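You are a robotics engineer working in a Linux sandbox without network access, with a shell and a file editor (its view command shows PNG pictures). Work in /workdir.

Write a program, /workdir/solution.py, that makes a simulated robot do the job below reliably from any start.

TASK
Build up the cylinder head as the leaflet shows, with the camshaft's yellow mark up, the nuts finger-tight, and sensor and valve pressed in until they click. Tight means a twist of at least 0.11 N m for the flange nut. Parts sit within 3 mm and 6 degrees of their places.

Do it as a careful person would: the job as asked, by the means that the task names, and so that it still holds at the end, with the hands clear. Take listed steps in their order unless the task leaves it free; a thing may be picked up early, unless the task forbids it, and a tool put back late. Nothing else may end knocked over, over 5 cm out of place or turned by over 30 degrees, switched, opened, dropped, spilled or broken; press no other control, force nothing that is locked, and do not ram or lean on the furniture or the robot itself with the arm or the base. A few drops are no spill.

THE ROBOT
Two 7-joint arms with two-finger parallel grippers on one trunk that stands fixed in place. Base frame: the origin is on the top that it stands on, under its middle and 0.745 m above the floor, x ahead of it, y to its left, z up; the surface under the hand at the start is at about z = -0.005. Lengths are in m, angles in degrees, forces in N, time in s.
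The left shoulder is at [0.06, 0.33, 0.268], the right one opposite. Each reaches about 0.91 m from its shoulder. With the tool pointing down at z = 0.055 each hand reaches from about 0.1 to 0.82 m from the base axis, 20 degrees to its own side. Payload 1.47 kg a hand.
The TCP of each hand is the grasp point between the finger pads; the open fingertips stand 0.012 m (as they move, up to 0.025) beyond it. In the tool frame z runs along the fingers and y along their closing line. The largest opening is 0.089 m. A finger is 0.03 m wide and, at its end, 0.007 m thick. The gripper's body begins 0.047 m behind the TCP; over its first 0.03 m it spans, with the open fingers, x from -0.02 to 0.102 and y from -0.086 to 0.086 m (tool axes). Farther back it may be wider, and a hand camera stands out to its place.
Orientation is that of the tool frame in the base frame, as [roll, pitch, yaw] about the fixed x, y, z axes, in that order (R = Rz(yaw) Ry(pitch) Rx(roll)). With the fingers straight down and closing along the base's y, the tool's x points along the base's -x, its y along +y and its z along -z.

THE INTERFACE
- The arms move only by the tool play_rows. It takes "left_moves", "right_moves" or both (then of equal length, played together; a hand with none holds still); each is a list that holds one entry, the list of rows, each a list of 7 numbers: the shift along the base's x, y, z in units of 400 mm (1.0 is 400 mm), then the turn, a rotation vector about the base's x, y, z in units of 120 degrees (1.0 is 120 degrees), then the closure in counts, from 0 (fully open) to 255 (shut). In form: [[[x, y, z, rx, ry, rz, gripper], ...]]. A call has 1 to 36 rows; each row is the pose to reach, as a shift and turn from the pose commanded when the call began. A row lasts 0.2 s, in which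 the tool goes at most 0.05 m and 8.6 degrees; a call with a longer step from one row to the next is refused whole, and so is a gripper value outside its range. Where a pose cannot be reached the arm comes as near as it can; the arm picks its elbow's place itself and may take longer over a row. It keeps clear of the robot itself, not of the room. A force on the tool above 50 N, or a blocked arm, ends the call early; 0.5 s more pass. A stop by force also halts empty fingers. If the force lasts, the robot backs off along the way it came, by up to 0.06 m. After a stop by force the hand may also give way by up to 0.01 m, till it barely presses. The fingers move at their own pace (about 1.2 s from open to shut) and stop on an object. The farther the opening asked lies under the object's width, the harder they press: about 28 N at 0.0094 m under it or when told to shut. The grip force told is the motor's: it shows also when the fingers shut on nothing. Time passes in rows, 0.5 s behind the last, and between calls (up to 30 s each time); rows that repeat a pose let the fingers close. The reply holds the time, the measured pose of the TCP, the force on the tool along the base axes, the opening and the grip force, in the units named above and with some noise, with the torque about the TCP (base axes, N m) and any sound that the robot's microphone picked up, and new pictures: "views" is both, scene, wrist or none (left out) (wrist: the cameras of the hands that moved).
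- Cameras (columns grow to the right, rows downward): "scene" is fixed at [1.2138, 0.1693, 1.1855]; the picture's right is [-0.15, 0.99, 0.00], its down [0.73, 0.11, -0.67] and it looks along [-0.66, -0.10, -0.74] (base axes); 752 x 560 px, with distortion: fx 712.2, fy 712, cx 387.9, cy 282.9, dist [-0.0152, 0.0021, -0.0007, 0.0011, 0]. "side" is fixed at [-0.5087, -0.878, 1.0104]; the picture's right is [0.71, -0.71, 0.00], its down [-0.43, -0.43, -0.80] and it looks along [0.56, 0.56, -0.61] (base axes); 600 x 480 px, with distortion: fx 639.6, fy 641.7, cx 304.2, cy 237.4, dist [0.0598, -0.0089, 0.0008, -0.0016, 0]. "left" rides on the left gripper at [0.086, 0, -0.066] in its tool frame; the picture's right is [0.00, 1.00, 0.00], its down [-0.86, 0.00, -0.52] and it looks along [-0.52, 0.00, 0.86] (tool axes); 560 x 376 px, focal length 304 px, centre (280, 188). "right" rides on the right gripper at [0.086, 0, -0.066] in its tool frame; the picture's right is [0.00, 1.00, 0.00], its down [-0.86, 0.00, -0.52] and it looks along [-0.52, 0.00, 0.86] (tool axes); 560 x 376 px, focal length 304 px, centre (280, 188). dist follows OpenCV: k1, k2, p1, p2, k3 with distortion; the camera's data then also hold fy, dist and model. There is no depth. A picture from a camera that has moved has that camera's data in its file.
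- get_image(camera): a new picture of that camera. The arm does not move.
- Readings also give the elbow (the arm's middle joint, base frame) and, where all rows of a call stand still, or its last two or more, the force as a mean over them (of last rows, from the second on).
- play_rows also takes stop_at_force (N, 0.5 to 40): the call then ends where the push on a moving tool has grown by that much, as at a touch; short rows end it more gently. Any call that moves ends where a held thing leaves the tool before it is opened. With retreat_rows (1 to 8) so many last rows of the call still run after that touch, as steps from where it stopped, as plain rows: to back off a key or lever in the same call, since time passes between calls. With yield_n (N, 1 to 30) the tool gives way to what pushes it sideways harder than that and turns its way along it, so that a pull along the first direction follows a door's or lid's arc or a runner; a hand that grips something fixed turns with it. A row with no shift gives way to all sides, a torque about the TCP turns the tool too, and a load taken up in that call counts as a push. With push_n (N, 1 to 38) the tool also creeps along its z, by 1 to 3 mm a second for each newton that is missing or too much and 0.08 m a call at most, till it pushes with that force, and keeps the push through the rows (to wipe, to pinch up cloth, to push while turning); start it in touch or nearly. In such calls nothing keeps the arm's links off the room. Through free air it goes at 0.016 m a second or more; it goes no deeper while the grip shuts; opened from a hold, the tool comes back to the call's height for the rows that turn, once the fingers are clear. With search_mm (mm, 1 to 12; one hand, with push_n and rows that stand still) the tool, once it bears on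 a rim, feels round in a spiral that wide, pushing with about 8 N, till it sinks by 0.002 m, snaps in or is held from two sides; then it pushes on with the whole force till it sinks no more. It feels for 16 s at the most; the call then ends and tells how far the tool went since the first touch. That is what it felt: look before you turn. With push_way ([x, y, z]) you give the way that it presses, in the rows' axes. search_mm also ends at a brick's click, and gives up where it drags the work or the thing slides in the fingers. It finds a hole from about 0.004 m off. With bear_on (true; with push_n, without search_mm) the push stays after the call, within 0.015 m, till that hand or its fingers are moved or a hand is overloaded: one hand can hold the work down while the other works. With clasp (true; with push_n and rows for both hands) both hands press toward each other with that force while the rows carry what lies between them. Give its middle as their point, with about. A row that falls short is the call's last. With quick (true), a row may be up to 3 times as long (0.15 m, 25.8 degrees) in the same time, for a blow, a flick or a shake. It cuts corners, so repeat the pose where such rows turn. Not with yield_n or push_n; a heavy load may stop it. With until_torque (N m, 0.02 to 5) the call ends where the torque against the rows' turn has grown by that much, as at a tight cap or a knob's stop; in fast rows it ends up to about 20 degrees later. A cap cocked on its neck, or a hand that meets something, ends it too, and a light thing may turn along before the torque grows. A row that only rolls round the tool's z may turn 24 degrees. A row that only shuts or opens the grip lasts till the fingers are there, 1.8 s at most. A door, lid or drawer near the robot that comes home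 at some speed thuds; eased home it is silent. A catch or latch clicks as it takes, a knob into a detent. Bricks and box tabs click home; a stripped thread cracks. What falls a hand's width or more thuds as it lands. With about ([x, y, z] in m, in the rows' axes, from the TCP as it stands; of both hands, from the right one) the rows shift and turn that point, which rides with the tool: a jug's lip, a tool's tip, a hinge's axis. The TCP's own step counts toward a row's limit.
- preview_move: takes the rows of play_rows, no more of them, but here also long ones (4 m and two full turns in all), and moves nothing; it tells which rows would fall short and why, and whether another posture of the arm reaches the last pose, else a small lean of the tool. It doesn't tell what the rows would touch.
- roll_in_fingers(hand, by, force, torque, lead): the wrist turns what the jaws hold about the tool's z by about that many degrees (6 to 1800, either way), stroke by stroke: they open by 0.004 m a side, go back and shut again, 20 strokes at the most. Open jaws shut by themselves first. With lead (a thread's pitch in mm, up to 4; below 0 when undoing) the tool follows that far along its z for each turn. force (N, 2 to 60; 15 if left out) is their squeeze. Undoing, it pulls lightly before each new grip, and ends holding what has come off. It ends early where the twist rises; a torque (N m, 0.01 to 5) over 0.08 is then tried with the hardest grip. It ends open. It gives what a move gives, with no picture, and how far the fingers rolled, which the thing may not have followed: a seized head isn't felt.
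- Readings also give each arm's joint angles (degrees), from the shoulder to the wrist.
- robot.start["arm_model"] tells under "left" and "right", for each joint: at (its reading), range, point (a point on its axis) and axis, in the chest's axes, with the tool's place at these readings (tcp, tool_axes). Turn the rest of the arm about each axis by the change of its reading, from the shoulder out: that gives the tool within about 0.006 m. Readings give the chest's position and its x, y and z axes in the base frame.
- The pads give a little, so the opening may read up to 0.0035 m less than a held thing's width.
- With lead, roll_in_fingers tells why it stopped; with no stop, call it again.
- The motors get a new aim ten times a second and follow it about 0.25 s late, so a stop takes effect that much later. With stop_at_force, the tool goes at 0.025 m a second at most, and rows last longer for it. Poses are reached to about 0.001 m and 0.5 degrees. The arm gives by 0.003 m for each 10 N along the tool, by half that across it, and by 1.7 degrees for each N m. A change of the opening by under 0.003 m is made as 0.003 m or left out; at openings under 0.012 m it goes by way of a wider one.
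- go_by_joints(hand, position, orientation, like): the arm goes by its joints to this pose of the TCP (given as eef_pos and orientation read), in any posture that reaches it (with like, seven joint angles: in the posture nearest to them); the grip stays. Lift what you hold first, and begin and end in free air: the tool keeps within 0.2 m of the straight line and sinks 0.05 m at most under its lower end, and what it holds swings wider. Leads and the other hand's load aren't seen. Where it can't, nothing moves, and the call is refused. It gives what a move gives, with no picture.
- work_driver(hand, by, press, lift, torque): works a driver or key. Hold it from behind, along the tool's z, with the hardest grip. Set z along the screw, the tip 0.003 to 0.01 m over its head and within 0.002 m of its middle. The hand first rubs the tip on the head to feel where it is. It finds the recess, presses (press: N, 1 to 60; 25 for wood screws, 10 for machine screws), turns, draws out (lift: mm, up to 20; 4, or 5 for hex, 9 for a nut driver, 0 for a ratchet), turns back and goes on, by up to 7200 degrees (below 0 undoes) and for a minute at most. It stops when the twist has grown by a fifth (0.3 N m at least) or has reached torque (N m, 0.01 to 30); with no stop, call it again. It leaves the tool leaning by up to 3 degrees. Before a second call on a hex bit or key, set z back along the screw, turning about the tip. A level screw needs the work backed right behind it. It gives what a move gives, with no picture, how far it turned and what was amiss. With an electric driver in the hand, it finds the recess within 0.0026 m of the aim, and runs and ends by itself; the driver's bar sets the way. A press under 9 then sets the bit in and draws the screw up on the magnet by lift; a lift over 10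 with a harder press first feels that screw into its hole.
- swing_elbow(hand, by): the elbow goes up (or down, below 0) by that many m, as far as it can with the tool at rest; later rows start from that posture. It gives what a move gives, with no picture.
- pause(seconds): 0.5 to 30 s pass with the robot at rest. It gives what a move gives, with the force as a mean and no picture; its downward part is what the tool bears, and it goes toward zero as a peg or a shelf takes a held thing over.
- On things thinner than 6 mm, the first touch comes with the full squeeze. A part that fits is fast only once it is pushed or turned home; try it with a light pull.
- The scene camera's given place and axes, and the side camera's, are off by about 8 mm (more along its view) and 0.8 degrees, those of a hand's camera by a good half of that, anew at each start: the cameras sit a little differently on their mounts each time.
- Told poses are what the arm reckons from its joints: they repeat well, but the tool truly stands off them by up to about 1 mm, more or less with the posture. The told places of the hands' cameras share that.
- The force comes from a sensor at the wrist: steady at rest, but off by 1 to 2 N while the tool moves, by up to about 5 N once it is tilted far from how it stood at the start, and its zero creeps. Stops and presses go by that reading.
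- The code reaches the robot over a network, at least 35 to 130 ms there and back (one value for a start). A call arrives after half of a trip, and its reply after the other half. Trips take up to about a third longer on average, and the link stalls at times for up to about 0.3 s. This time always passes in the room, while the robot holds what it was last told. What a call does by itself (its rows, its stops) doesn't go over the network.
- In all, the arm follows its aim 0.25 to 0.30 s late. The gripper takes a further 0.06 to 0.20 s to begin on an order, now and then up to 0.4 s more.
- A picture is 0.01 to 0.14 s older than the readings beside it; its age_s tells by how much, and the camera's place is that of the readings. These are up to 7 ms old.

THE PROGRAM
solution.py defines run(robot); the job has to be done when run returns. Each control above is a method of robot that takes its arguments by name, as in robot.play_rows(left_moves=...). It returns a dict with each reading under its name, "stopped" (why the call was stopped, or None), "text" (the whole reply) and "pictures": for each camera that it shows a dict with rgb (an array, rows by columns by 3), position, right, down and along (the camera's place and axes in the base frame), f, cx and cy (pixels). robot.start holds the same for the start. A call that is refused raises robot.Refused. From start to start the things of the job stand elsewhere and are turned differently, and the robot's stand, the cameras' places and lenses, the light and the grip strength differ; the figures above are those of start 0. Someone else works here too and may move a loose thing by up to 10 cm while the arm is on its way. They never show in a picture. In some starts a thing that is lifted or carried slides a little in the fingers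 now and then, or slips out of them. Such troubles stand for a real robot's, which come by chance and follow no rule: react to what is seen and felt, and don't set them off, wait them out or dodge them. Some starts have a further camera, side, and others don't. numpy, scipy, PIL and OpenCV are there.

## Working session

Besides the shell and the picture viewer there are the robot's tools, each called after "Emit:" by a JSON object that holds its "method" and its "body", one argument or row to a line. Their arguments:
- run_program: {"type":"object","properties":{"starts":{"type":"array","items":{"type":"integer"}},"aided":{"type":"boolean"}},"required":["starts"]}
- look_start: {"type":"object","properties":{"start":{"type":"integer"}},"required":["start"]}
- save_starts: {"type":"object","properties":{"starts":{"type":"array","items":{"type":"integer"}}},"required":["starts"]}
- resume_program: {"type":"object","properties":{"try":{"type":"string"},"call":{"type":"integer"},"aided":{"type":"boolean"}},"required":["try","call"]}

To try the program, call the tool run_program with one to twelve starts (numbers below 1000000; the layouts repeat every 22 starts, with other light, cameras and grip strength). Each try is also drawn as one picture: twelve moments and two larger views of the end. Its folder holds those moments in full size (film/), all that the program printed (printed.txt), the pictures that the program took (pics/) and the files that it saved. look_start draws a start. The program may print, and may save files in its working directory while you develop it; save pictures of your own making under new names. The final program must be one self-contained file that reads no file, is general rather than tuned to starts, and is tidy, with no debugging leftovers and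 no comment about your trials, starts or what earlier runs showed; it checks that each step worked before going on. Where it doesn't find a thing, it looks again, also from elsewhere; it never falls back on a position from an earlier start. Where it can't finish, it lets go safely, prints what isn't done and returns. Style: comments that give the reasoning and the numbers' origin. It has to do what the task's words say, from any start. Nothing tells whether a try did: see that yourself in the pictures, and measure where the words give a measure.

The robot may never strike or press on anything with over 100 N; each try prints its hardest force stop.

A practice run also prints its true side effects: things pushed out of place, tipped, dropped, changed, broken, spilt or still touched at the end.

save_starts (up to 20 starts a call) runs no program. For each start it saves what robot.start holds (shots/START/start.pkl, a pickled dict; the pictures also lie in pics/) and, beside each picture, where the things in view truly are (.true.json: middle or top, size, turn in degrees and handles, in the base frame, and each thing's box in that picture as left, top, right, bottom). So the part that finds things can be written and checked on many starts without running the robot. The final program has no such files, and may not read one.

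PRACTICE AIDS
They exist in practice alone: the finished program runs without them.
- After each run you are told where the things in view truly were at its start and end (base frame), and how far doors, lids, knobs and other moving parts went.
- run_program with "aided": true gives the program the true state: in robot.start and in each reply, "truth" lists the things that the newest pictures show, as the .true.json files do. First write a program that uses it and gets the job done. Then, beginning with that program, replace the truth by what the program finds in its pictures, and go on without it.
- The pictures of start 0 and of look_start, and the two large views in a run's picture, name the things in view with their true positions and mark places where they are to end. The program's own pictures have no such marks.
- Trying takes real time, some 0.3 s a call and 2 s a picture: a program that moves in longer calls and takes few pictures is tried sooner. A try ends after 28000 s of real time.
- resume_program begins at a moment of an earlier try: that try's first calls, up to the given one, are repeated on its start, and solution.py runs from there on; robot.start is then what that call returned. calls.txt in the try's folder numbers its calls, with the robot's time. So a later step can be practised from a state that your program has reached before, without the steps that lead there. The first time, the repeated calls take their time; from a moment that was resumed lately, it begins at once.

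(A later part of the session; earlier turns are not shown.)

```bash
cd /workdir && cat src/30_vision.py src/35_fit.py src/40_find.py src/45_parts.py
```

```text
# ---------------------------------------------------------------------------- pictures

class Camera:
    """What is learnt about a hand's camera: its error on the mount, and how it renders colours."""

    def __init__(self):
        self.mount = np.zeros(6)
        self.grey = np.zeros(3)
        self.bench = np.zeros(3)


class View:
    """A picture as three log channels: brightness, green against red, and red against blue."""

    def __init__(self, picture, camera, tool, gap):
        self.camera = camera
        self.told = frame(picture['position'], [picture[k] for k in ('right', 'down', 'along')])
        self.lens = np.array([[picture['f'], 0, picture['cx']], [0, picture['f'], picture['cy']], UP])
        # The 10 grey levels keep the grain of dark pixels from swamping their colour.
        red, green, blue = cv2.split(np.log(picture['rgb'].astype(np.float32) + 10))
        self.colour = cv2.merge([(red + green + blue) / 3, green - red, red - blue])
        self.size, self.burnt_out = np.array(red.shape[::-1]), picture['rgb'][..., 0] > 248
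        self.fingers = grown(self.outline([Thing(jaws(gap), tool)]), 5)

    @property
    def T(self):
        return self.told @ nudged(np.eye(4), self.camera.mount)

    @property
    def eye(self):
        return self.T[:3, 3]

    def project(self, points):
        seen = placed(inverse(self.T), points) @ self.lens.T
        return seen[..., :2] / np.maximum(seen[..., 2:], 1e-3)

    def outline(self, things):
        clouds = [self.project(cloud) for thing in things for cloud in thing.clouds()]
        return hull_mask(self.size[::-1], clouds)

    def sees(self, points, things=()):
        pixels = self.project(points)
        column, row = np.clip(np.rint(pixels), 0, self.size - 1).astype(int).T
        seen = ((pixels > 3) & (pixels < self.size - 4)).all(1) & ~self.fingers[row, column]
        for thing in things:
            seen[seen] = ~thing.hides(points[seen], self.eye)
        return seen

    def sample(self, pixels):
        return cv2.remap(self.colour, pixels.astype(np.float32), None, cv2.INTER_LINEAR,
                         borderMode=cv2.BORDER_REPLICATE)

    def flatten(self, image, grid, z):
        """The image as it would lie on the level plane at height z."""
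        plane = np.c_[grid.cell * Y, grid.cell * X, [*grid.low, z] - self.eye]
        return cv2.warpPerspective(image, self.lens @ self.T[:3, :3].T @ plane, grid.shape[::-1],
                                   flags=cv2.INTER_LINEAR | cv2.WARP_INVERSE_MAP)

    def shadow(self, things, grid, z):
        """The cells of the level plane at height z that lie behind the things."""
        eye, cast = self.eye, []
        for cloud in (cloud for thing in things for cloud in thing.clouds()):
            if cloud[:, 2].max() > z:
                drop = eye[2] - np.clip(cloud[:, 2:], z, eye[2] - 0.01)
                cast.append(eye + (cloud - eye) * (eye[2] - z) / drop)
        return grid.cover(cast)


def peaks(scores, spacing):
    """The local maxima over a stack of maps, highest first: the score, its map and its cell."""
    top = scores.max(0)
    cells = zip(*np.nonzero((top == ndimage.maximum_filter(top, spacing)) & (top > 0)))
    return sorted(((top[cell], scores[:, cell[0], cell[1]].argmax(), cell) for cell in cells),
                  reverse=True)


def find_head(views):
    """The head's pose to a few mm: a light deck with a row of dark bores, between its bolt holes."""
    grid, z = Grid((0.12, -0.6), (0.78, 0.6), 0.003), (DECK - 5) * MM
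    total, count = np.zeros(grid.shape, np.float32), np.full(grid.shape, 1e-3, np.float32)
    for view in views:
        usable = (~view.fingers).astype(np.float32)
        light = view.colour[..., 0] - np.median(view.colour[..., 0])
        total += view.flatten(light * usable, grid, z)
        count += view.flatten(usable, grid, z)
    patch = Grid((-0.06, -0.165), (0.06, 0.165), grid.cell)
    dark = Shape([(ring(13, 0, y), 0, 0) for y in INLET_BORES + EXHAUST_BORES]
                 + [(ring(6, x, y), 0, 0) for x, y in [*BOLT_HOLES[:, :2], SENSOR_BOSS, VALVE_BOSS]])
    yaws = range(-30, 31)
    scores = np.array([
        cv2.matchTemplate(total / count, cv2.blur(pattern, (3, 3)), cv2.TM_CCOEFF) for pattern in
        (np.float32(~patch.cover(Thing(dark, spin(UP, yaw)).clouds())) for yaw in yaws)])
    heads = [Thing(HEAD, pose((*grid.point(*cell) - patch.low, z)) @ spin(UP, yaws[best]))
             for _, best, cell in peaks(scores, 15)[:5]]
    return max(heads, key=lambda head: sum(len(bolt_holes(view, head, 0.014)[0]) for view in views))


def bolt_hole(view, expected, reach):
    """The pixel at the middle of a dark bolt hole within reach of a point, or None."""
    half = 0.008 + reach
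    grid = Grid(expected[:2] - half, expected[:2] + half, 0.0004)
    radius = np.hypot(*np.mgrid[-20:21, -20:21]) * grid.cell
    pattern = np.clip((radius - 0.005) / 0.001, -1, 1).astype(np.float32)
    flat = view.flatten(view.colour, grid, expected[2])[..., 0]
    score = cv2.matchTemplate(np.exp(flat), pattern, cv2.TM_CCOEFF_NORMED,
                              mask=np.float32(radius < 0.008))
    score = np.nan_to_num(score, posinf=0, neginf=0)
    i, j = np.unravel_index(score.argmax(), score.shape)
    if not 0.8 < score[i, j] < 1 or min(i, j) == 0 or max(i, j) == len(score) - 1:
        return None
    between = [(a - c) / (2 * (a - 2 * b + c))
               for a, b, c in (score[i - 1:i + 2, j], score[i, j - 1:j + 2])]
    return view.project([*grid.point(i + 20 + between[0], j + 20 + between[1]), expected[2]])


def bolt_holes(view, head, reach, others=()):
    """The bolt holes that a picture shows: their places on the head, and their pixels."""
    holes = BOLT_HOLES * MM
    holes = holes[view.sees(placed(head.T, holes), [head, STAND, *others])]
    found = [(hole, bolt_hole(view, placed(head.T, hole), reach)) for hole in holes]
    found = [(hole, pixel) for hole, pixel in found if pixel is not None]
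    return [np.array([pair[k] for pair in found]).reshape(-1, 3 - k) for k in (0, 1)]


def calibrate(views, head, reaches):
    """Fits the head's pose and the cameras' mounts to the bolt holes; returns the misses in px."""
    cameras = list(dict.fromkeys(view.camera for view in views))
    for reach in reaches:
        start = head.T
        seen = [(view, *bolt_holes(view, head, reach)) for view in views]
        seen = [entry for entry in seen if len(entry[1])]

        def misses(x):
            head.T = nudged(start, [*x[:3], 0, 0, x[3]])
            for camera, mount in zip(cameras, x[4:].reshape(-1, 6)):
                camera.mount = mount
            # Mounts are off by about 4 mm and 0.5 degrees; that much counts as 0.2 px.
            prior = x[4:].reshape(-1, 6) * np.repeat([50, 22], 3)
            return np.concatenate([(view.project(placed(head.T, holes)) - pixels).ravel()
                                   for view, holes, pixels in seen] + [prior.ravel()])

        guess = np.concatenate([np.zeros(4)] + [camera.mount for camera in cameras])
        left = misses(least_squares(misses, guess, loss='soft_l1', f_scale=0.5, x_scale=MM).x)
    return length(left[:-6 * len(cameras)].reshape(-1, 2))


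class EdgeScan:
    """A thing's edges as one picture should show them, and the edges that it does show nearby."""

    STEP = 0.5

    def __init__(self, thing, view, twists, others):
        edges = thing.shape.edges(placed(inverse(thing.T), view.eye))
        start, end = (placed(thing.T, points) for points in edges)
        span = view.project(end) - view.project(start)
        pieces = np.clip(np.ceil(length(span) / 4), 1, 80).astype(int)
        edge = np.repeat(np.arange(len(span)), pieces)
        share = np.concatenate([(np.arange(n) + 0.5) / n for n in pieces])
        points = start[edge] + share[:, None] * (end - start)[edge]
        seen = view.sees(points, [thing, *others])
        points, edge = points[seen], edge[seen]
        self.weight = (length(span) / pieces)[edge]
        if len(points):
            pixels, along = view.project(points), unit(span[edge])
            across = along[:, ::-1] * [1, -1]
            self.rates = np.array([
                dot(view.project(points + t[:3] + np.cross(t[3:], points - thing.at)) - pixels, across)
                for t in twists])
            self.half = int(min(1.2 * length(self.rates.T).max() + 4, 60) / self.STEP)
            self.peaks = self.scan(view, pixels, along, across)

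    def scan(self, view, pixels, along, across):
        """Edge strength, 0 to 1, across each sample; zero except where the change is steepest."""
        offsets = self.STEP * np.arange(-self.half, self.half + 1)
        lines = pixels[:, None] + offsets[:, None] * across[:, None]
        # Shadows change brightness but not colour, so colour counts for more.
        before, on, after = (view.sample(lines + side * along[:, None]) * np.float32([1, 2, 1])
                             for side in (-1.2, 0, 1.2))
        slope = length(ndimage.gaussian_filter1d(before + on + after, 1.6, 1, 1)) / 3 / self.STEP
        askew = length(ndimage.gaussian_filter1d(after - before, 1.6, 1)) / 2.4
        strength = np.maximum(slope**2 - 2 * askew**2, 0)
        return (slope == ndimage.maximum_filter1d(slope, 3, 1)) * strength / (strength + 0.04**2)

    def blur(self, pixels):
        reach = int(3 * pixels / self.STEP)
        falloff = -0.5 * (np.arange(-reach, reach + 1) * self.STEP / pixels)**2
        self.ridges = np.exp(ndimage.grey_dilation(np.log(self.peaks + 1e-4), structure=falloff[None]))

    def matched(self, amounts):
        """The length of edge, in px, that is borne out after so much of each twist."""
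        place = np.clip(amounts @ self.rates / self.STEP + self.half, 0, 2 * self.half - 0.01)
        low, rows = place.astype(int), np.arange(len(self.weight))
        below, above = self.ridges[rows, low], self.ridges[rows, low + 1]
        return (below + (above - below) * (place - low)) @ self.weight


def freedom(shift=0.0, rise=0.0, turns=()):
    """Twists for a fit: a level shift, a change of height, and turns as (axis, degrees)."""
    twists = [np.r_[size * way, 0, 0, 0] for size, way in ((shift, X), (shift, Y), (rise, UP)) if size]
    return np.array(twists + [np.r_[0, 0, 0, np.radians(size) * axis] for axis, size in turns])


def fit(thing, views, twists, others=()):
    """Moves a thing, within the twists, onto its edges in the pictures.

    Returns the share of its visible edges that the pictures bear out, and their length in px.
    """
    random = np.random.default_rng(0)
    for scale, sharpness, tries in ((1, 1.6, 400), (0.4, 1.0, 150), (0.15, 0.7, 50)):
        scans = [EdgeScan(thing, view, twists * scale, others) for view in views]
        scans = [scan for scan in scans if len(scan.weight)]
        if not scans:
            return 0, 0
        for scan in scans:
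            scan.blur(sharpness)
        best = np.zeros(len(twists))
        for spread, count in ((1, tries), (0.4, 50), (0.2, 40), (0.08, 30)):
            amounts = np.r_[[best], best + random.uniform(-spread, spread, (count, len(twists)))]
            matched = sum(scan.matched(amounts) for scan in scans)
            best = amounts[matched.argmax()]
        thing.T = nudged(thing.T, best @ twists * scale)
    visible = sum(scan.weight.sum() for scan in scans)
    return matched.max() / visible, visible


# ---------------------------------------------------------------------------- reading the bench

def learn_colours(views, head):
    """Notes how each camera renders the bare bench and the colourless metal of the deck."""
    deck = placed(head.T, np.mgrid[-0.056:0.06:0.028, -0.15:0.151:0.01, 0:1].reshape(3, -1).T)
    bench = np.mgrid[0.14:0.6:0.02, -0.4:0.5:0.02, 0:1].reshape(3, -1).T
    for camera in {view.camera for view in views}:
        grey, green = (np.concatenate([
            view.sample(view.project(points)[None])[0][view.sees(points, [head, STAND])]
            for view in views if view.camera is camera]) for points in (deck, bench))
        # The brighter half of the deck may be burnt out to white.
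        camera.grey = np.median(grey[grey[:, 0] <= np.median(grey[:, 0])], 0)
        camera.bench = np.median(green, 0)


def tints(colour):
    """From colours in which the bench is (0, 1, .) and grey (., 0, 0): how much each looks like
    bench, and how much like brass or wood, from 0 to 1.

    Both benches, green and blue, have more green than red. So have shiny sides that mirror
    them; only top faces can be relied on to stand out.
    """
    light, green, red = np.moveaxis(colour, -1, 0)
    warm = np.clip((red - 0.2) / 0.2, 0, 1) * (green < 1)
    bench = np.clip((green - 0.35) / 0.3, 0, 1) * np.clip((0.7 - light) / 0.2, 0, 1)
    return bench * (1 - warm), warm


def balanced(view):
    grey, bench = view.camera.grey, view.camera.bench
    colour = (view.colour - np.float32(grey)) / np.float32([1, bench[1] - grey[1], 1])
    colour[view.burnt_out, 1] = 0
    green = abs(colour[..., 1] - 1) < 0.3
    colour[..., 0] -= np.median(colour[green, 0]) if green.mean() > 0.05 else bench[0] - grey[0]
    return colour


def see_through(view, fixtures):
    """The pixels that show open bench or a fixture, and so empty space in front of it."""
    colour = cv2.GaussianBlur(balanced(view), (0, 0), 1.0)
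    bench, warm = tints(colour)
    # A green carton or a mirroring side is told from the bench by the sharp edge around it.
    slope = sum(cv2.Sobel(colour[..., :2], -1, *way)**2 for way in ((1, 0), (0, 1))) / 64
    smooth = (bench > 0.5) & (slope @ np.float32([1, 0.16]) < 0.04**2) & (colour[..., 1] < 1.9)
    _, labels = cv2.connectedComponents(np.uint8(smooth), connectivity=4)
    area = np.bincount(labels.ravel())
    wide = (area > 1500) & (np.bincount(labels.ravel(), colour[..., 1].ravel()) < 1.5 * area)
    clear = (wide[labels] & smooth) | (view.outline(fixtures) & (warm < 0.5))
    # Specks of dirt and the seams along the fixtures are closed up.
    return ~grown(~grown(clear, 3), 3) & ~view.fingers


def carve(views, head, floor):
    """How high things stand on the bench, or may stand where no picture shows; and the bench's extent."""
    grid, fixtures = Grid(cell=2 * BENCH.cell), [Thing(Shape(HEAD_BULK), head.T), STAND]
    through = [np.uint8(see_through(view, fixtures)) * 255 for view in views]
    heights, rising = np.zeros(grid.shape, np.float32), True
    for height in np.r_[0.006:0.06:0.006, 0.06:0.305:0.012]:
        z, solid = floor + height, np.ones(grid.shape, bool)
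        for view, clear in zip(views, through):
            if view.eye[2] > z + 0.02:
                solid &= (view.flatten(clear, grid, z) < 200) | view.shadow(fixtures, grid, z)
        # Up to 45 mm a top face may stand on sides that look like bench; higher up nothing floats.
        rising = solid & (rising | (height < 0.045))
        heights[rising] = height + 0.004
    heights = np.kron(heights, np.ones((2, 2), np.float32))
    wide_open = grown(~grown(heights > 0, 15), 12)
    extent = BENCH.cover([BENCH.point(*np.nonzero(wide_open))])
    # No picture shows what is behind the columns, and the hands do not go there.
    unseen = Thing(Shape([(box(90, 700, -40), 0, 0)]), pose())
    known = grown(BENCH.cover(head.clouds() + FEET.clouds() + unseen.clouds()), 3)
    return heights * (extent & ~known), extent


class Mosaic:
    """The pictures merged on a level plane: what lies at that height comes out sharp."""

    def __init__(self, views, grid, z, fixtures):
        self.grid = grid
        total = np.zeros(grid.shape + (4,), np.float32)
        x, y = (np.float32(low + grid.cell * np.arange(n)) for low, n in zip(grid.low, grid.shape))
        for view in views:
            flat = view.flatten(np.dstack([balanced(view), np.float32(~view.fingers)]), grid, z)
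            # Views from straight above count most: they show the least of the things' sides.
            aside = (x[:, None] - float(view.eye[0]))**2 + (y - float(view.eye[1]))**2
            weight = flat[..., 3] * cv2.blur(flat[..., 3], (15, 15))**6 / (0.02 + aside)**2
            flat[..., 3] = 1
            total += flat * (weight * ~view.shadow(fixtures, grid, z))[..., None]
        self.colour = total[..., :3] / np.maximum(total[..., 3:], 1e-3)
        bench, self.warm = tints(self.colour)
        self.solid = (1 - bench) * (total[..., 3] > 1)
        self.edges = edge_field(self.colour * np.float32([1, 0.5, 1]), 0.08)

    def matches(self, thing):
        """For each cell, how well the thing's outline would match with its origin there."""
        reach = self.grid.cell * np.ceil(length(thing.shape.corners).max() / self.grid.cell + 3)
        fine = Grid([-reach - self.grid.cell / 3] * 2, [reach + self.grid.cell * 2 / 3] * 2,
                    self.grid.cell / 3)
        inside = cv2.resize(np.float32(fine.cover(thing.clouds())), None, fx=1 / 3, fy=1 / 3,
                            interpolation=cv2.INTER_AREA)
        outline = edge_field(inside[..., None], 0.5)
        edges = sum(cv2.filter2D(a, -1, b) for a, b in zip(self.edges, outline))
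        tint = 0.5 + 0.5 * self.warm if thing.shape.brass else 1 - self.warm
        filled = cv2.filter2D(self.solid * tint, -1, inside / inside.sum())
        return np.float32(edges / np.hypot(*outline).sum() * filled)


def edge_field(image, soft):
    """Edge directions as doubled angles, so that it is the same which side is the darker."""
    dx, dy = (cv2.Sobel(image, -1, *way).reshape(image.shape) / 8 for way in ((0, 1), (1, 0)))
    power = dot(dx, dx) + dot(dy, dy) + soft**2
    return (dot(dx, dx) - dot(dy, dy)) / power, 2 * dot(dx, dy) / power


def best_views(thing, views, fixtures, count=3):
    """The views that show most of a thing, from nearest by."""
    points = placed(thing.T, thing.shape.corners[::7])
    worth = {}
    for view in sorted(views, key=lambda view: length(view.eye - thing.at)):
        share = view.sees(points, fixtures).mean()
        if share:
            worth[view] = share**2 / length(view.eye - thing.at)
        if len(worth) > 2 * count:
            break
    return sorted(worth, key=worth.get, reverse=True)[:count]


def is_round(part):
    """Whether a part looks the same from all sides, as it stands."""
    return part.shape in (INLET, EXHAUST) and abs(part.T[2, 2]) > 0.9


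def leeway(part, shift):
    """The twists within which a part that lies still is fitted."""
    if part.shape is CAMSHAFT:
        axis = part.T[:3, 2]
        return freedom(shift, shift, [(UP, 300 * shift), (np.cross(UP, axis), 300 * shift), (axis, 12)])
    return freedom(shift, 0, [] if is_round(part) else [(UP, 30 if part.shape is NUT else 10)])


def recognise(part, views, others):
    """Fits a part anew, also turned in the ways that leave its outline much the same.

    Returns the share of its edges that the pictures bear out.
    """
    share = fit(part, views, leeway(part, 0.005), others)[0]
    if part.shape is CAMSHAFT:
        turns = [spin(UP, angle) for angle in range(0, 360, 24)]
    else:
        turns = [spin(X if abs(part.T[2, 2]) > 0.9 else unit(part.T[2, :3] * [1, 1, 0]), 180)]
    # A likeness has to be better by more than the scatter of the fits.
    best = share + 0.02
    for other in [Thing(part.shape, part.T @ T) for T in turns]:
        other_share = fit(other, views, leeway(other, 0.004), others)[0]
        if other_share > best:
            part.T, share, best = other.T, other_share, other_share
    return share


def guess_camshaft(views, grid, floor, fixtures):
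    """Yields evidence and pose. It lies on its cradle with its axis 39 mm up, or tipped by the sprocket."""
    mosaic = Mosaic(views, grid, floor + 0.03, fixtures)
    yaws = range(0, 180, 2)
    scores = np.array([mosaic.matches(Thing(CAMSHAFT, spin(UP, yaw) @ spin(X, 90))) for yaw in yaws])
    for (_, best, cell), flip, (height, pitch) in itertools.product(
            peaks(scores, 7)[:2], (0, 180), ((0.039, 0), (0.020, 2))):
        shaft = Thing(CAMSHAFT, pose([*grid.point(*cell), floor + height])
                      @ spin(UP, yaws[best] + flip) @ spin(X, 90 - pitch))
        yield fit(shaft, best_views(shaft, views, fixtures), leeway(shaft, 0.006), fixtures)[0], shaft


def guess_parts(wanted, views, grid, floor, fixtures, taken):
    """Yields evidence and pose for small parts on a level surface; wanted counts each kind."""
    low, high = (Mosaic(views, grid, floor + height, fixtures) for height in (0.011, 0.026))
    free = ~taken[BENCH.index(grid.point(*np.indices(grid.shape)))]
    for kind, rest in ((kind, rest) for kind in wanted for rest in kind.rests):
        on_end = abs(rest[2, 2]) > 0.9
        mosaic = high if on_end and kind is not NUT else low
        yaws = [0] if on_end and kind is not CAP else range(0, 180 if on_end else 360, 15)
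        scores = free * np.array([mosaic.matches(Thing(kind, spin(UP, yaw) @ rest)) for yaw in yaws])
        usual = rest is kind.rests[0]
        likely = peaks(scores, 9)[:4 + min(wanted.total(), 14) * usual]
        for (match, best, cell), flip in itertools.product(likely, [0] if on_end else [0, 180]):
            part = Thing(kind, pose([*grid.point(*cell), floor]) @ spin(UP, yaws[best] + flip) @ rest)
            seen_in = best_views(part, views, fixtures)
            share, visible = fit(part, seen_in, leeway(part, 0.004), fixtures)
            # Any clutter bears out some 30 % of a shape's edges; long outlines prove more.
            size = visible / sum((1 / length(view.eye - part.at) for view in seen_in), 1e-9)
            if taken[BENCH.cover(part.clouds())].mean() < 0.25:
                yield (share - 0.3) * np.sqrt(size) * match * (1 if usual else 0.7), part
```

```bash
cd /workdir && cat src/50_move.py src/60_grasps.py
```

```text
# ---------------------------------------------------------------------------- moving a hand

class Hand:
    """One arm with its gripper and camera. The load is what it holds, placed in the tool's frame."""

    def __init__(self, robot, side):
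        self.robot, self.side, self.reply = robot, side, robot.start
        self.arm, self.camera = Arm(robot.start, side), Camera()
        self.opening, self.load, self.other = self.gap, None, None
        # Only one arm works at a time; the other one reckons with this posture.
        self.resting = self.joints

    def reading(self, name):
        return np.array(self.reply[f'{self.side}_{name}'])

    @property
    def T(self):
        return pose(self.reading('eef_pos'),
                    Rot.from_euler('xyz', self.reading('orientation'), degrees=True).as_matrix())

    @property
    def gap(self):
        return float(self.reading('finger_gap'))

    @property
    def joints(self):
        return self.reading('joint angles')

    @property
    def held(self):
        return Thing(self.load.shape, self.T @ self.load.T)

    def call(self, control, **arguments):
        """Runs a control and returns why it stopped, if it did."""
        self.reply = getattr(self.robot, control)(**arguments)
        stopped = self.reply['stopped'] or ''
        if self.load and ('left the tool' in stopped or self.gap < 0.005):
            part, self.load = self.held, None
            raise Lost(f'the {part.shape.name} slipped out of the fingers', part.at)
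        return stopped

    def rows(self, T, step):
        """A straight move. It starts from the measured pose, so it mends what the last one missed."""
        here = self.T
        shift, swing = (T - here)[:3, 3], Rot.from_matrix((T @ inverse(here))[:3, :3]).as_rotvec(True)
        count = int(min(max(length(shift) / step, length(swing) / 7) + 1, 36))
        return {f'{self.side}_moves': [[
            np.r_[share * shift / 0.4, share * swing / 120, 255 * max(1 - self.opening / FULL_GAP, 0)]
            .tolist() for share in np.arange(1, count + 1) / count]]}

    def feel(self, T, step=0.005, **how):
        """Moves in a way that may meet something; returns why it stopped, if it did."""
        rows = self.rows(T, step)
        if length((T - self.T)[:3, 3]) > 0.02:
            short = re.findall(r'short by ([.\d]+) m and ([.\d]+)', self.robot.preview_move(**rows)['text'])
            if (np.array(short, float).reshape(-1, 2) > (0.003, 2)).any():
                raise Failed('the arm cannot go straight there')
        return self.call('play_rows', **rows, **how)

    def move(self, T, step=0.03):
        if self.feel(T, step):
            raise Failed('the hand met something')

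    def lower(self, T, step):
        """Goes down to a pose, or until it touches; returns how far above the pose it is then."""
        self.feel(T, step, stop_at_force=5)
        return (self.T - T)[2, 3]

    def press(self, force, depth):
        """Presses down up to a force, by some depth at most; returns whether it heard a click.

        The arm gives 0.3 to 0.8 mm for each newton, so a step of 1.2 mm adds 4 N at most. Under
        the load it also bends sideways, which would jam a plug, so each step yields to that.
        """
        unloaded, start = self.reading('ft_force'), self.T
        asked = push = gone = np.zeros(3)
        for _ in range(int((depth + force * 0.8 * MM) / 0.0012) + 1):
            step = np.r_[push[:2] * 0.2 * MM, -0.0012]
            self.feel(pose(step) @ self.T)
            asked, gone = asked + step, (self.T - start)[:3, 3]
            push, clicked = self.reading('ft_force') - unloaded, self.heard('snap|click')
            if clicked or push[2] > force or -gone[2] > depth:
                break
        self.feel(pose(gone - asked) @ self.T)
        return clicked

    def heard(self, sounds):
        return bool(re.search(f'heard:.*({sounds})', self.reply['text']))

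    def open(self, gap):
        self.load, self.opening = None, gap
        self.feel(self.T)

    def look(self):
        # A row that stands still lets the arm settle first: pictures are older than readings.
        self.feel(self.T, views='wrist')
        return View(self.reply['pictures'][self.side], self.camera, self.T, self.gap)

    def clearance(self, tools, room):
        points = [skin(round(self.gap, 2), 0.012)]
        if self.load:
            # The camshaft can pivot in the jaws until it meets the gripper, at 35 degrees.
            sag = 35 * np.sign(self.load.T[0, 2]) * (self.load.shape is CAMSHAFT)
            points += [placed(spin(Y, angle) @ self.load.T, self.load.shape.corners[::3])
                       for angle in {0, sag}]
        return room.clearance(placed(tools, np.concatenate(points))).min(-1)

    def slack(self, postures, room):
        """How much nearer the arm might come to anything, in each posture.

        The controller keeps about 28 mm between the robot's own parts, as they are modelled.
        """
        arm, other = self.arm, self.other
        balls, outer = arm.balls(postures), arm.link > 2
        slack = (room.clearance(balls) - arm.radii - 0.012)[:, outer & (arm.link < 6)].min(1)
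        for own, centres, radii in ((outer, *TRUNK),
                                    (outer, other.arm.balls(other.resting), other.arm.radii),
                                    (arm.link > 4, balls[:, None, arm.link < 2], arm.radii[arm.link < 2])):
            gaps = length(balls[:, own, None] - centres) - radii - arm.radii[own, None]
            slack = np.minimum(slack, gaps.min((1, 2)) - 0.028)
        return slack

    def posture(self, T, room, near=None):
        """The easiest posture for a pose, or the nearest to another, and its cost; None if none is clear."""
        postures, best = self.arm.postures(T), None
        cost = self.arm.strain(postures, T) if near is None else length(postures - near)
        for batch in np.split(cost.argsort(), range(4, len(cost), 40)):
            if not len(batch) or (best and best[1] < cost[batch[0]]):
                break
            slack = self.slack(postures[batch], room)
            total = np.where(slack > 0, cost[batch] + 3000 * np.maximum(0.015 - slack, 0), np.inf)
            if total.min() < (best[1] if best else np.inf):
                best = postures[batch[total.argmin()]], total.min()
        return best

    def free_air(self, T, room):
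        """The pose, raised until hand and load have 25 mm of room."""
        while self.clearance(T, room) < 0.025:
            T = raised(T, 0.02)
        return T

    def travel(self, T, room, near=None):
        """Goes straight up into free air, and from there by the joints to the free air over a pose."""
        there = self.posture(self.free_air(T, room), room, near)
        if not there:
            raise Failed('the place is out of reach')
        if self.clearance(self.T, room) < 0.02:
            self.move(self.free_air(self.T, room), 0.02)
        self.swing(there[0], room)

    def swing(self, goal, room):
        """Takes the shortest clear chain of joint moves through postures high over the bench."""
        ends = [self.joints, goal]
        stations = [self.posture(raised(self.arm.tool(end), height), room, end)
                    for end in ends for height in (0.06, 0.13, 0.22, 0.32)]
        stations += [self.posture(self.outstretched(yaw, 0.36), room) for yaw in range(-120, 121, 30)]
        postures = np.array(ends + [station[0] for station in stations if station])
        # Each stop on the way costs as much as 25 degrees of travel.
        cost = length((postures[:, None] - postures) * [1, 2, 1, 1, 0.5, 0.5, 0.2]) + 25
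        here = 0
        while here != 1:
            following = dijkstra(cost, indices=1, return_predecessors=True)[1]
            if following[here] < 0:
                raise Failed('there is no clear way')
            a = here
            while a != 1 and self.way_is_clear(postures[a], postures[following[a]], room):
                a = following[a]
            if a == 1 and self.go_by_joints(postures[following[here]]):
                here = following[here]
            else:
                a = here if a == 1 else a
                cost[a, following[a]] = cost[following[a], a] = np.inf
                postures[here] = self.joints

    def outstretched(self, yaw, radius):
        """A pose high over the bench, in the direction yaw from the shoulder."""
        place = self.arm.shoulder + turn(UP, np.radians(yaw)) @ [radius, 0, 0.15]
        return pose(place) @ pointing_down(yaw)

    def way_is_clear(self, start, goal, room):
        postures = np.linspace(start, goal, 3 + int(abs(goal - start).max() / 2))
        tools = self.arm.tool(postures)
        return self.clearance(tools, room).min() > 0.015 and self.slack(postures[1:-1], room).min() > -MM

    def go_by_joints(self, goal):
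        """Turns all joints evenly to a posture; returns whether the controller agreed.

        On a wide or sagging arc it would seek a way of its own, blind to the room, so such arcs
        are cut into pieces. It does not stop where the wrist is straight.
        """
        def in_one_piece(points):
            bulge = length(points - np.linspace(points[0], points[-1], len(points))).max()
            return bulge < 0.17 and points[:, 2].min() > points[[0, -1], 2].min() - 0.035

        postures = np.linspace(self.joints, goal, 33)
        while len(postures) > 1:
            tools, last = self.arm.tool(postures), len(postures) - 1
            end = max((k for k in range(1, last + 1) if in_one_piece(tools[:k + 1, :3, 3])
                       and (k == last or abs(postures[k, 5]) > 20)), default=1)
            try:
                stopped = self.call(
                    'go_by_joints', hand=self.side, position=tools[end, :3, 3].tolist(),
                    orientation=Rot.from_matrix(tools[end, :3, :3]).as_euler('xyz', True).tolist(),
                    like=postures[end].tolist())
            except self.robot.Refused:
                return False
            if stopped:
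                raise Failed('the arm was stopped on its way')
            postures = postures[end:]
        return True


# ---------------------------------------------------------------------------- ways to hold a part

# A tool pose that is on offer, how wide the jaws are open there, and what speaks against it.
# Costs are on the scale of Arm.strain. The width is that of the part between the jaws.
Option = namedtuple('Option', 'T opening cost width', defaults=(0, 0))


def openings(T, width, cost):
    return [Option(T, width + spare, cost + more, width) for spare, more in ((0.012, 0), (0.007, 30))]


def grasps(point, width, yaw, tilt, below, cost, aside=0.0, roll=0):
    """Options with a point between the pads and the fingers' lowest corner so far below it."""
    sine, cosine = np.sin(np.radians(abs(tilt))), np.cos(np.radians(tilt))
    # A tilted finger holds by its corner, unless its middle reaches 5 mm past the point.
    inset = np.clip((below - 0.005 * cosine) / (sine + 1e-9), below / (sine + cosine), 0.0155)
    inside = (aside - np.sign(tilt) * (0.0155 - inset), 0,
              fingertip(width) - (below - inset * sine) / cosine)
    return openings(pose(point) @ pointing_down(yaw, tilt, roll) @ inverse(pose(inside)), width, cost)


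def jaw_yaws(part, spans):
    """The tool yaws at which the jaws close along one of the level spans, each with its width."""
    spans = [(part.T[:3, :3] @ direction, width) for direction, width in spans]
    return [(heading(direction) + side, width)
            for direction, width in spans for side in (90, -90) if abs(direction[2]) < 0.2]


def lies_right(part):
    if part.shape is CAMSHAFT:
        return abs(mark_angle(part)) < 15
    return abs(part.T[2, 2] - part.shape.rests[0][2, 2]) < 0.2


def mark_angle(shaft):
    return np.degrees(angle_about(shaft.T[:3, 2], UP, shaft.T[:3, 1]))


def fitting_grasps(part):
    """The ways to take a part that leave it free to go into its place."""
    kind, found = part.shape, []
    if kind is CAMSHAFT:
        # The pads bear on the lobes at 30 and 65 mm, since on a single lobe the shaft would
        # pivot. The two are equally wide only when the fingers point along the mark.
        for side, tilt in itertools.product((1, -1), (0, 8, -8)):
            found += grasps(placed(part.T, 0.047 * UP), 0.031, heading(side * part.T[:3, 2]), tilt,
                            0.014, 4 * abs(tilt), roll=side * mark_angle(part))
    elif kind in PLUGS:
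        # Taken at 45 degrees as it lies, it is held at 45 degrees when upright. The grip is
        # toward the connector, so that the fingers' other corner stays short of the boss.
        width, back = kind.spans[0][1], 0.003 if kind is SENSOR else 0.007
        for tilt in (45, 35, 55):
            found += grasps(placed(part.T, back * UP), width, heading(-part.T[:3, 2]), tilt,
                            width / 2 - 0.0025, 3 * abs(tilt - 45))
    elif kind is NUT and lies_right(part):
        for yaw, width in jaw_yaws(part, kind.spans[:3]):
            found += grasps(part.at, width, yaw, 0, 0.0025, 0)
    elif lies_right(part):
        # A seated tappet stands 11.5 mm proud of its bore, so only the top 10 mm are held.
        spans = kind.spans[:1] if kind is CAP else kind.spans
        for (yaw, width), aside in itertools.product(jaw_yaws(part, spans), (0, 0.006, -0.006)):
            found += grasps(part.at + 0.010 * UP, width, yaw, 0, 0.007, 40 * bool(aside), aside)
    return found


def handling_grasps(part, wall):
    """The ways to take a part just to lay it down again. Beside a wall the jaws must close along it."""
    if part.shape is CAMSHAFT:
        # The middle journal is round, and near enough to the centre of gravity at 19 mm.
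        return [grasp for side in (1, -1) for tilt in (0, 8, -8) for roll in range(-40, 41, 10)
                for grasp in grasps(placed(part.T, 0.004 * UP), 0.0228, heading(side * part.T[:3, 2]),
                                    tilt, 0.010, 3 * abs(tilt) + abs(roll), roll=roll)]
    surface, found = placed(part.T, part.shape.surface), []
    foot = np.r_[surface[:, :2].mean(0), surface[:, 2].min()]
    yaws = [yaw for yaw, _ in jaw_yaws(part, part.shape.spans)] + [wall + 90 * k for k in range(4)]
    for yaw, tilt, aside, height in itertools.product(
            yaws, (0, 9, -9, 20, -20, 31, -31, 42, -42, 53, -53, 64), range(-21, 22, 3), (2.5, 8)):
        corner = 15.5 * np.sin(np.radians(abs(tilt)))
        tips = (pose(foot) @ spin(UP, yaw) @ pose(np.array([aside, 0, height + corner]) * MM)
                @ pointing_down(0, tilt))
        found += pinch(part, tips, abs(tilt))
    return found


def pinch(part, tips, cost):
    """Options with the middle of the fingers' ends at a pose, if the part can be held that way."""
    def depth(points):
        return np.minimum(0.0155 - abs(points[..., 0]), -points[..., 2])

    inside = inverse(tips) @ part.T
    surface = placed(inside, part.shape.surface)
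    between, firmly = (surface[depth(surface) > margin] for margin in (0, 0.003))
    # The pads must bear with their faces: their edges would squeeze the part out.
    if len(firmly) < 8 or np.ptp(between[:, 1]) > np.ptp(firmly[:, 1]) + 0.3 * MM:
        return []
    a, b = (firmly[abs(firmly[:, 1] - end(firmly[:, 1])) < 0.3 * MM].mean(0) for end in (np.min, np.max))
    width, skew = (b - a)[1], length((b - a)[::2])
    if skew > 0.45 * width:
        return []
    cost += 150 * skew / width + 8000 * max(0.006 - depth(inside[:3, 3]), 0) + 40 * (width > 0.04)
    return openings(tips @ pose((0, (a + b)[1] / 2, -fingertip(width))), width, cost)


def ways_to_lie(part, tool, turn_over):
    """A part on the floor of its frame: as it lies now, or one turn of the wrist nearer to lying right."""
    rests, T = part.shape.rests, pose(R=part.T[:3, :3])
    if part.shape is CAMSHAFT:
        off = mark_angle(part)
        return [raised(spin(X, 88) @ spin(UP, off - np.clip(off, -most, most) * turn_over), 0.020)
                for most in (40, 60)]
    if not turn_over:
        return [raised(T, -placed(T, part.shape.corners)[:, 2].min())]
    rest = rests[0] if part.T[2, 2] > -0.5 else rests[1]
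    turns = (spin(tool[:3, 1], angle) @ T for angle in (-90, 90, -79, 79, -101, 101))
    lies = [raised(T, rest[2, 3]) for T in turns if abs(T[2, 2] - rest[2, 2]) < 0.01]
    return [T for T in lies if placed(T, part.shape.corners)[:, 2].min() > -0.002]
```

```bash
cd /workdir && sed -n 1,260p src/70_job.py
```

```text
# ---------------------------------------------------------------------------- the job

HOVER = 0.075

# The leaflet's steps: each kind of part, and where its origin comes to lie in the head's frame.
LEAFLET = ([(INLET, (0, y, 12.5)) for y in INLET_BORES]
           + [(EXHAUST, (0, y, 12.5)) for y in EXHAUST_BORES]
           + [(CAMSHAFT, (0, 0, 41.5))]
           + [(CAP, (0, y, 55)) for y in BEARINGS]
           + [(NUT, (x, y, 74)) for x, y in STUDS]
           + [(VALVE, (*VALVE_BOSS, 29.1)), (SENSOR, (*SENSOR_BOSS, 35.3))])
# How far above its place a part meets the rim or stud, and how far it is at most once past it.
ENTRY = {INLET: (14.5, 7), EXHAUST: (14.5, 7), CAMSHAFT: (15, 3.5), CAP: (36, 6), NUT: (10, 9.2),
         SENSOR: (17.4, 15), VALVE: (18, 15.5)}


class Job:
    """The bench as far as it is known, and the work on it."""

    def __init__(self, robot):
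        left, right = self.hands = Hand(robot, 'left'), Hand(robot, 'right')
        left.other, right.other = right, left
        self.at_work = None
        self.head, self.seats, self.loose, self.fitted = None, [], [], []
        self.mistaken, self.picked_at = [], None
        # Until the bench has been seen, anything up to the height of a bottle may stand anywhere.
        self.room = Room(0, np.full(BENCH.shape, 0.27))
        self.chance = np.random.default_rng(0)
        self.setbacks = 0

    # ---- what is where

    @property
    def floor(self):
        return self.head.at[2] - DECK * MM

    def things(self, without=None):
        return [thing for thing in (self.head, FEET, *self.loose, *self.fitted) if thing is not without]

    def map_room(self, without=None):
        """room has all that may be in the way; firm leaves out low clutter, whose outline is vague."""
        self.room = Room(self.floor, self.floor + self.clutter, self.things(without))
        self.firm = Room(self.floor, self.floor + self.clutter * self.tall, self.things(without))

    def beware(self):
        """What has gone missing may lie on top of the head, and the camshaft may stick out from it."""
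        over_head = Thing(Shape([(box(250, 350), 0, 125)]), self.head.T)
        self.room = Room(self.floor, self.floor + self.clutter, [*self.things(), over_head])

    def missing(self):
        return (Counter(seat.shape for seat in self.seats)
                - Counter(part.shape for part in self.loose + self.fitted))

    def use(self, hand):
        if self.at_work is hand.other:
            self.park(hand.other)
        self.at_work = hand

    def park(self, hand):
        hand.travel(hand.outstretched(70 * hand.arm.outward, 0.30), self.room)
        hand.resting, self.at_work = hand.joints, None

    def tour(self, hand, poses):
        """Pictures from those of the poses that the hand can get to."""
        self.use(hand)
        hand.open(0)
        views = []
        for T in poses:
            with contextlib.suppress(Failed):
                hand.travel(T, self.room)
                views.append(hand.look())
        return views

    def overview(self, hand):
        """Round the arm's own foot, then straight down on its half of the bench."""
        side, foot = hand.arm.outward, hand.arm.shoulder * [1, 1, 0]
        spots = np.array([(12, 6, 0), (24, 8, 0), (58, 10, 0), (38, 33, 0), (62, 33, 0), (58, 56, 0),
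                          (34, 56, 0)]) * [0.01, 0.01 * side, 0]
        return self.tour(hand, [looking_at(foot + placed(spin(UP, yaw), 0.09 * X), 0.47, yaw, 0)
                                for yaw in side * np.array([80, 15, -45])]
                         + [looking_at(spot, 0.46, heading(spot - foot), 31) for spot in spots])

    def round_the_head(self, hand):
        """Down along the head's walls, then at its deck from unlike angles, to calibrate on."""
        side = hand.arm.outward
        return self.tour(hand, [
            self.head.T @ looking_at((x, side * y, -0.01), 0.21, side * yaw, tilt)
            for x, y, yaw, tilt in ((0.06, 0.09, 0, 10), (0, 0.17, 80, 5), (-0.06, 0.09, -170, 10),
                                    (0, 0.09, -90, 0), (0, 0.09, -20, -15), (0, 0.09, 50, 55))])

    def survey(self):
        """Looks over the whole bench for the parts that are still to be fitted."""
        views = [view for hand in self.hands for view in self.overview(hand)]
        first = self.head is None
        if first:
            head = find_head(views)
            if (calibrate(views, head, (0.014, 0.005, 0.003)) < 1).sum() < 20:
                raise Failed('the cylinder head was not found')
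            self.head = head
            self.map_clutter(views)
        views += [view for hand in self.hands[::-1] for view in self.round_the_head(hand)]
        if first:
            calibrate(views, head, (0.004, 0.002))
            lying = spin(UP, 180) @ spin(X, 90)
            self.seats = [Thing(kind, head.T @ pose(np.multiply(place, MM))
                                @ (lying if kind is CAMSHAFT else pose())) for kind, place in LEAFLET]
        self.loose, self.mistaken = [], self.mistaken[:-1]
        self.map_clutter(views)
        self.spot_parts(views, (-0.04, -0.74), (0.78, 0.78))

    def map_clutter(self, views):
        learn_colours(views, self.head)
        self.clutter, self.bench = carve(views, self.head, self.floor)
        self.clutter[grown(BENCH.cover([c for part in self.fitted for c in part.clouds()]), 10)] = 0
        # Glossy things lose up to 10 mm of their outline to the bench that they mirror.
        high = self.clutter * (self.clutter > 0.09)
        self.clutter = np.maximum(self.clutter, cv2.dilate(high, disc(4)))
        self.tall = grown(high > 0, 12)
        self.map_room()

    def spot_parts(self, views, low, high):
        """Adds to the loose parts those missing ones that the views show, the most evident first."""
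        fixtures, wanted = [self.head, STAND, *self.fitted], self.missing()
        deck, *others = [cloud for thing in self.things() for cloud in thing.clouds()]
        deck, taken = BENCH.cover([deck]), BENCH.cover(others)
        levels = [(self.floor, deck | ~self.bench | (self.tall & (self.clutter > 0.045)))]
        guesses = []
        for z, off_level in levels + [(self.head.at[2], ~deck)] * (self.picked_at is not None):
            if wanted[CAMSHAFT]:
                guesses += [(100 * share, shaft) for share, shaft in
                            guess_camshaft(views, Grid(cell=0.003), z, fixtures) if share > 0.35]
            guesses += guess_parts(wanted, views, Grid(low, high), z, fixtures, taken | off_level)
        found = np.zeros(BENCH.shape, bool)
        for evidence, part in sorted(guesses, key=lambda guess: -guess[0]):
            cells = BENCH.cover(part.clouds())
            if (evidence > 0.2 and self.missing()[part.shape] and found[cells].mean() < 0.25
                    and not any(part.is_like(other) for other in self.mistaken)):
                self.loose.append(part)
                found |= cells
        self.clutter[grown(found, 5) & (self.clutter < 0.09)] = 0
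        self.map_room()

    def search(self, place):
        """Looks for a part that went missing near a place."""
        self.beware()
        hand = min(self.hands, key=lambda hand: length(hand.arm.shoulder - place))
        spots = place * [1, 1, 0] + level(ring(0.09, corners=4), 0)
        views = self.tour(hand, [looking_at(spot, 0.36, heading(spot - hand.arm.shoulder), 20)
                                 for spot in spots])
        self.spot_parts(views, place[:2] - 0.25, place[:2] + 0.25)

    # ---- choosing how to reach

    def crowding(self, option):
        """The cost of how near the hand comes to things; infinite where it would meet one."""
        shell = skin(round(option.opening, 3), 0.004)
        points = placed(option.T, shell)
        # Only the fingers may come really close.
        firm = self.firm.from_things(points) - 0.003 * (shell[:, 2] < -0.02)
        if firm.min() < 0.5 * MM or points[:, 2].min() < self.floor + 1.5 * MM:
            return np.inf
        return (3 * np.maximum(1 - firm / 0.006, 0)
                + np.maximum(1 - self.room.from_things(points) / 0.004, 0)).sum()

    def choices(self, options, hands):
        """Yields the hands and options that will do, best first, weighing no more than it must.

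        After a setback, chance is mixed in, so that the same choice is not made over and over.
        """
        def effort(hand, option):
            far = max(length((option.T[:3, 3] - hand.arm.shoulder)[:2]) - 0.5, 0)
            return (option.cost + 300 * far + 25 * (hand.other is self.at_work)
                    + self.chance.uniform(0, 40 * self.setbacks))

        queue = sorted((effort(hand, option), number, 'new', hand, option)
                       for number, (hand, option) in enumerate(itertools.product(hands, options)))
        while queue and queue[0][0] < np.inf:
            cost, number, stage, hand, option = heapq.heappop(queue)
            if stage == 'new':
                heapq.heappush(queue, (cost + self.crowding(option), number, 'clear', hand, option))
            elif stage == 'clear':
                down = hand.posture(option.T, self.room)
                if down and hand.posture(raised(option.T, 0.13), self.room, down[0]):
                    heapq.heappush(queue, (cost + down[1], number, 'in reach', hand, option))
            else:
                yield hand, option

    def way_into(self, seat, hand, load, width):
        """The best tool pose that has a load in its seat, or None."""
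        turns = np.arange(-180, 180, 180 if seat.shape is CAP else 15)
        tools = [seat.T @ spin(UP, angle) @ inverse(load) for angle in turns]
        # Where the hand cannot lean enough to get the mark up, it gets it as near as it can.
        options = [Option(T, width + 0.007, 20 * abs(angle) * (seat.shape is CAMSHAFT))
                   for T, angle in zip(tools, turns) if abs(T[2, 1]) < 0.75 and T[2, 2] < 0]
        return next((option.T for _, option in self.choices(options, [hand])), None)

    def way_to_fit(self, parts, seat):
        """A part, hand and grasp that get a part straight into the seat, or None."""
        for part in parts:
            self.map_room(without=part)
            for hand, grasp in itertools.islice(self.choices(fitting_grasps(part), self.hands), 12):
                if self.way_into(seat, hand, inverse(grasp.T) @ part.T, grasp.width) is not None:
                    return part, hand, grasp
        return None

    def free_spots(self, hand, seat):
        """Places on the bench with room around them, in easy reach and near the seat, best first."""
        spots = np.mgrid[0.19:0.6:0.04, -0.56:0.57:0.04, 0:1].reshape(3, -1).T + self.floor * UP
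        spots = spots[~grown(~self.bench, 35)[BENCH.index(spots)]]
        own, other = (length((spots - each.arm.shoulder)[:, :2]) for each in (hand, hand.other))
        costs = (100 * length(spots - seat.at) - 3000 * self.room.from_things(spots)
                 + 200 * abs(own - 0.4) + 1000 * np.maximum(0.3 - np.minimum(own, other), 0))
        return spots[costs.argsort()[:20]]

    def ways_down(self, part, hand, grasp, seat, turn_over):
        """Yields tool poses that lay a part down on a free spot, once it is held by a grasp."""
        opening, tools = grasp.width + 0.012, []
        held = placed(inverse(grasp.T) @ part.T, part.shape.corners[::5])
        for lie in ways_to_lie(part, grasp.T, turn_over):
            T = lie @ inverse(part.T) @ grasp.T
            # Where the fingers reach the bench first, the part falls the last few mm.
            fall = max(0.002 - placed(T, skin(round(opening, 3), 0.004))[:, 2].min(), 0)
            if fall < (0.012 if part.shape is NUT else 0.005):
                tools += [spin(UP, yaw) @ raised(T, fall) for yaw in range(0, 360, 30)]
        for spot in self.free_spots(hand, seat) if tools else ():
            options = [Option(T, opening) for T in pose(spot) @ np.array(tools)
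                       if self.room.from_things(placed(T, held)).min() > 0.02
                       and self.bench[BENCH.index(placed(T, held))].all()]
            for _, option in itertools.islice(self.choices(options, [hand]), 3):
                yield option.T

    # ---- handling

    def hover(self, hand, T):
        """Brings the hand over a pose, in the posture that it will need down there."""
        self.map_room()
        self.use(hand)
        if length((hand.T - T)[:2, 3]) > 0.003 or degrees_apart(hand.T, T) > 3:
            down = hand.posture(T, self.firm)
            hand.travel(raised(T, HOVER), self.room, down and down[0])

    def reach_down(self, hand, T):
        if hand.lower(T, 0.005) > 0.002:
            hand.move(raised(hand.T, HOVER))
            raise Failed('something is in the way of the hand')
        hand.move(T)

    def pick(self, part, hand, grasp):
        """Looks at a part from close by, grips it as it then lies, and lifts it."""
        hand.open(grasp.opening)
        self.hover(hand, grasp.T)
        self.reach_down(hand, raised(grasp.T, HOVER))
        grip = inverse(part.T) @ grasp.T
        if recognise(part, [hand.look()], self.things(part)) < 0.36:
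            self.forget(part, f'the {part.shape.name} is not where it was seen')
        T = part.T @ grip
        self.map_room(without=part)
        if degrees_apart(T, grasp.T) > 45 or self.crowding(grasp._replace(T=T)) == np.inf:
            raise Failed(f'the {part.shape.name} lies otherwise than it seemed')
        hand.move(raised(T, HOVER))
```

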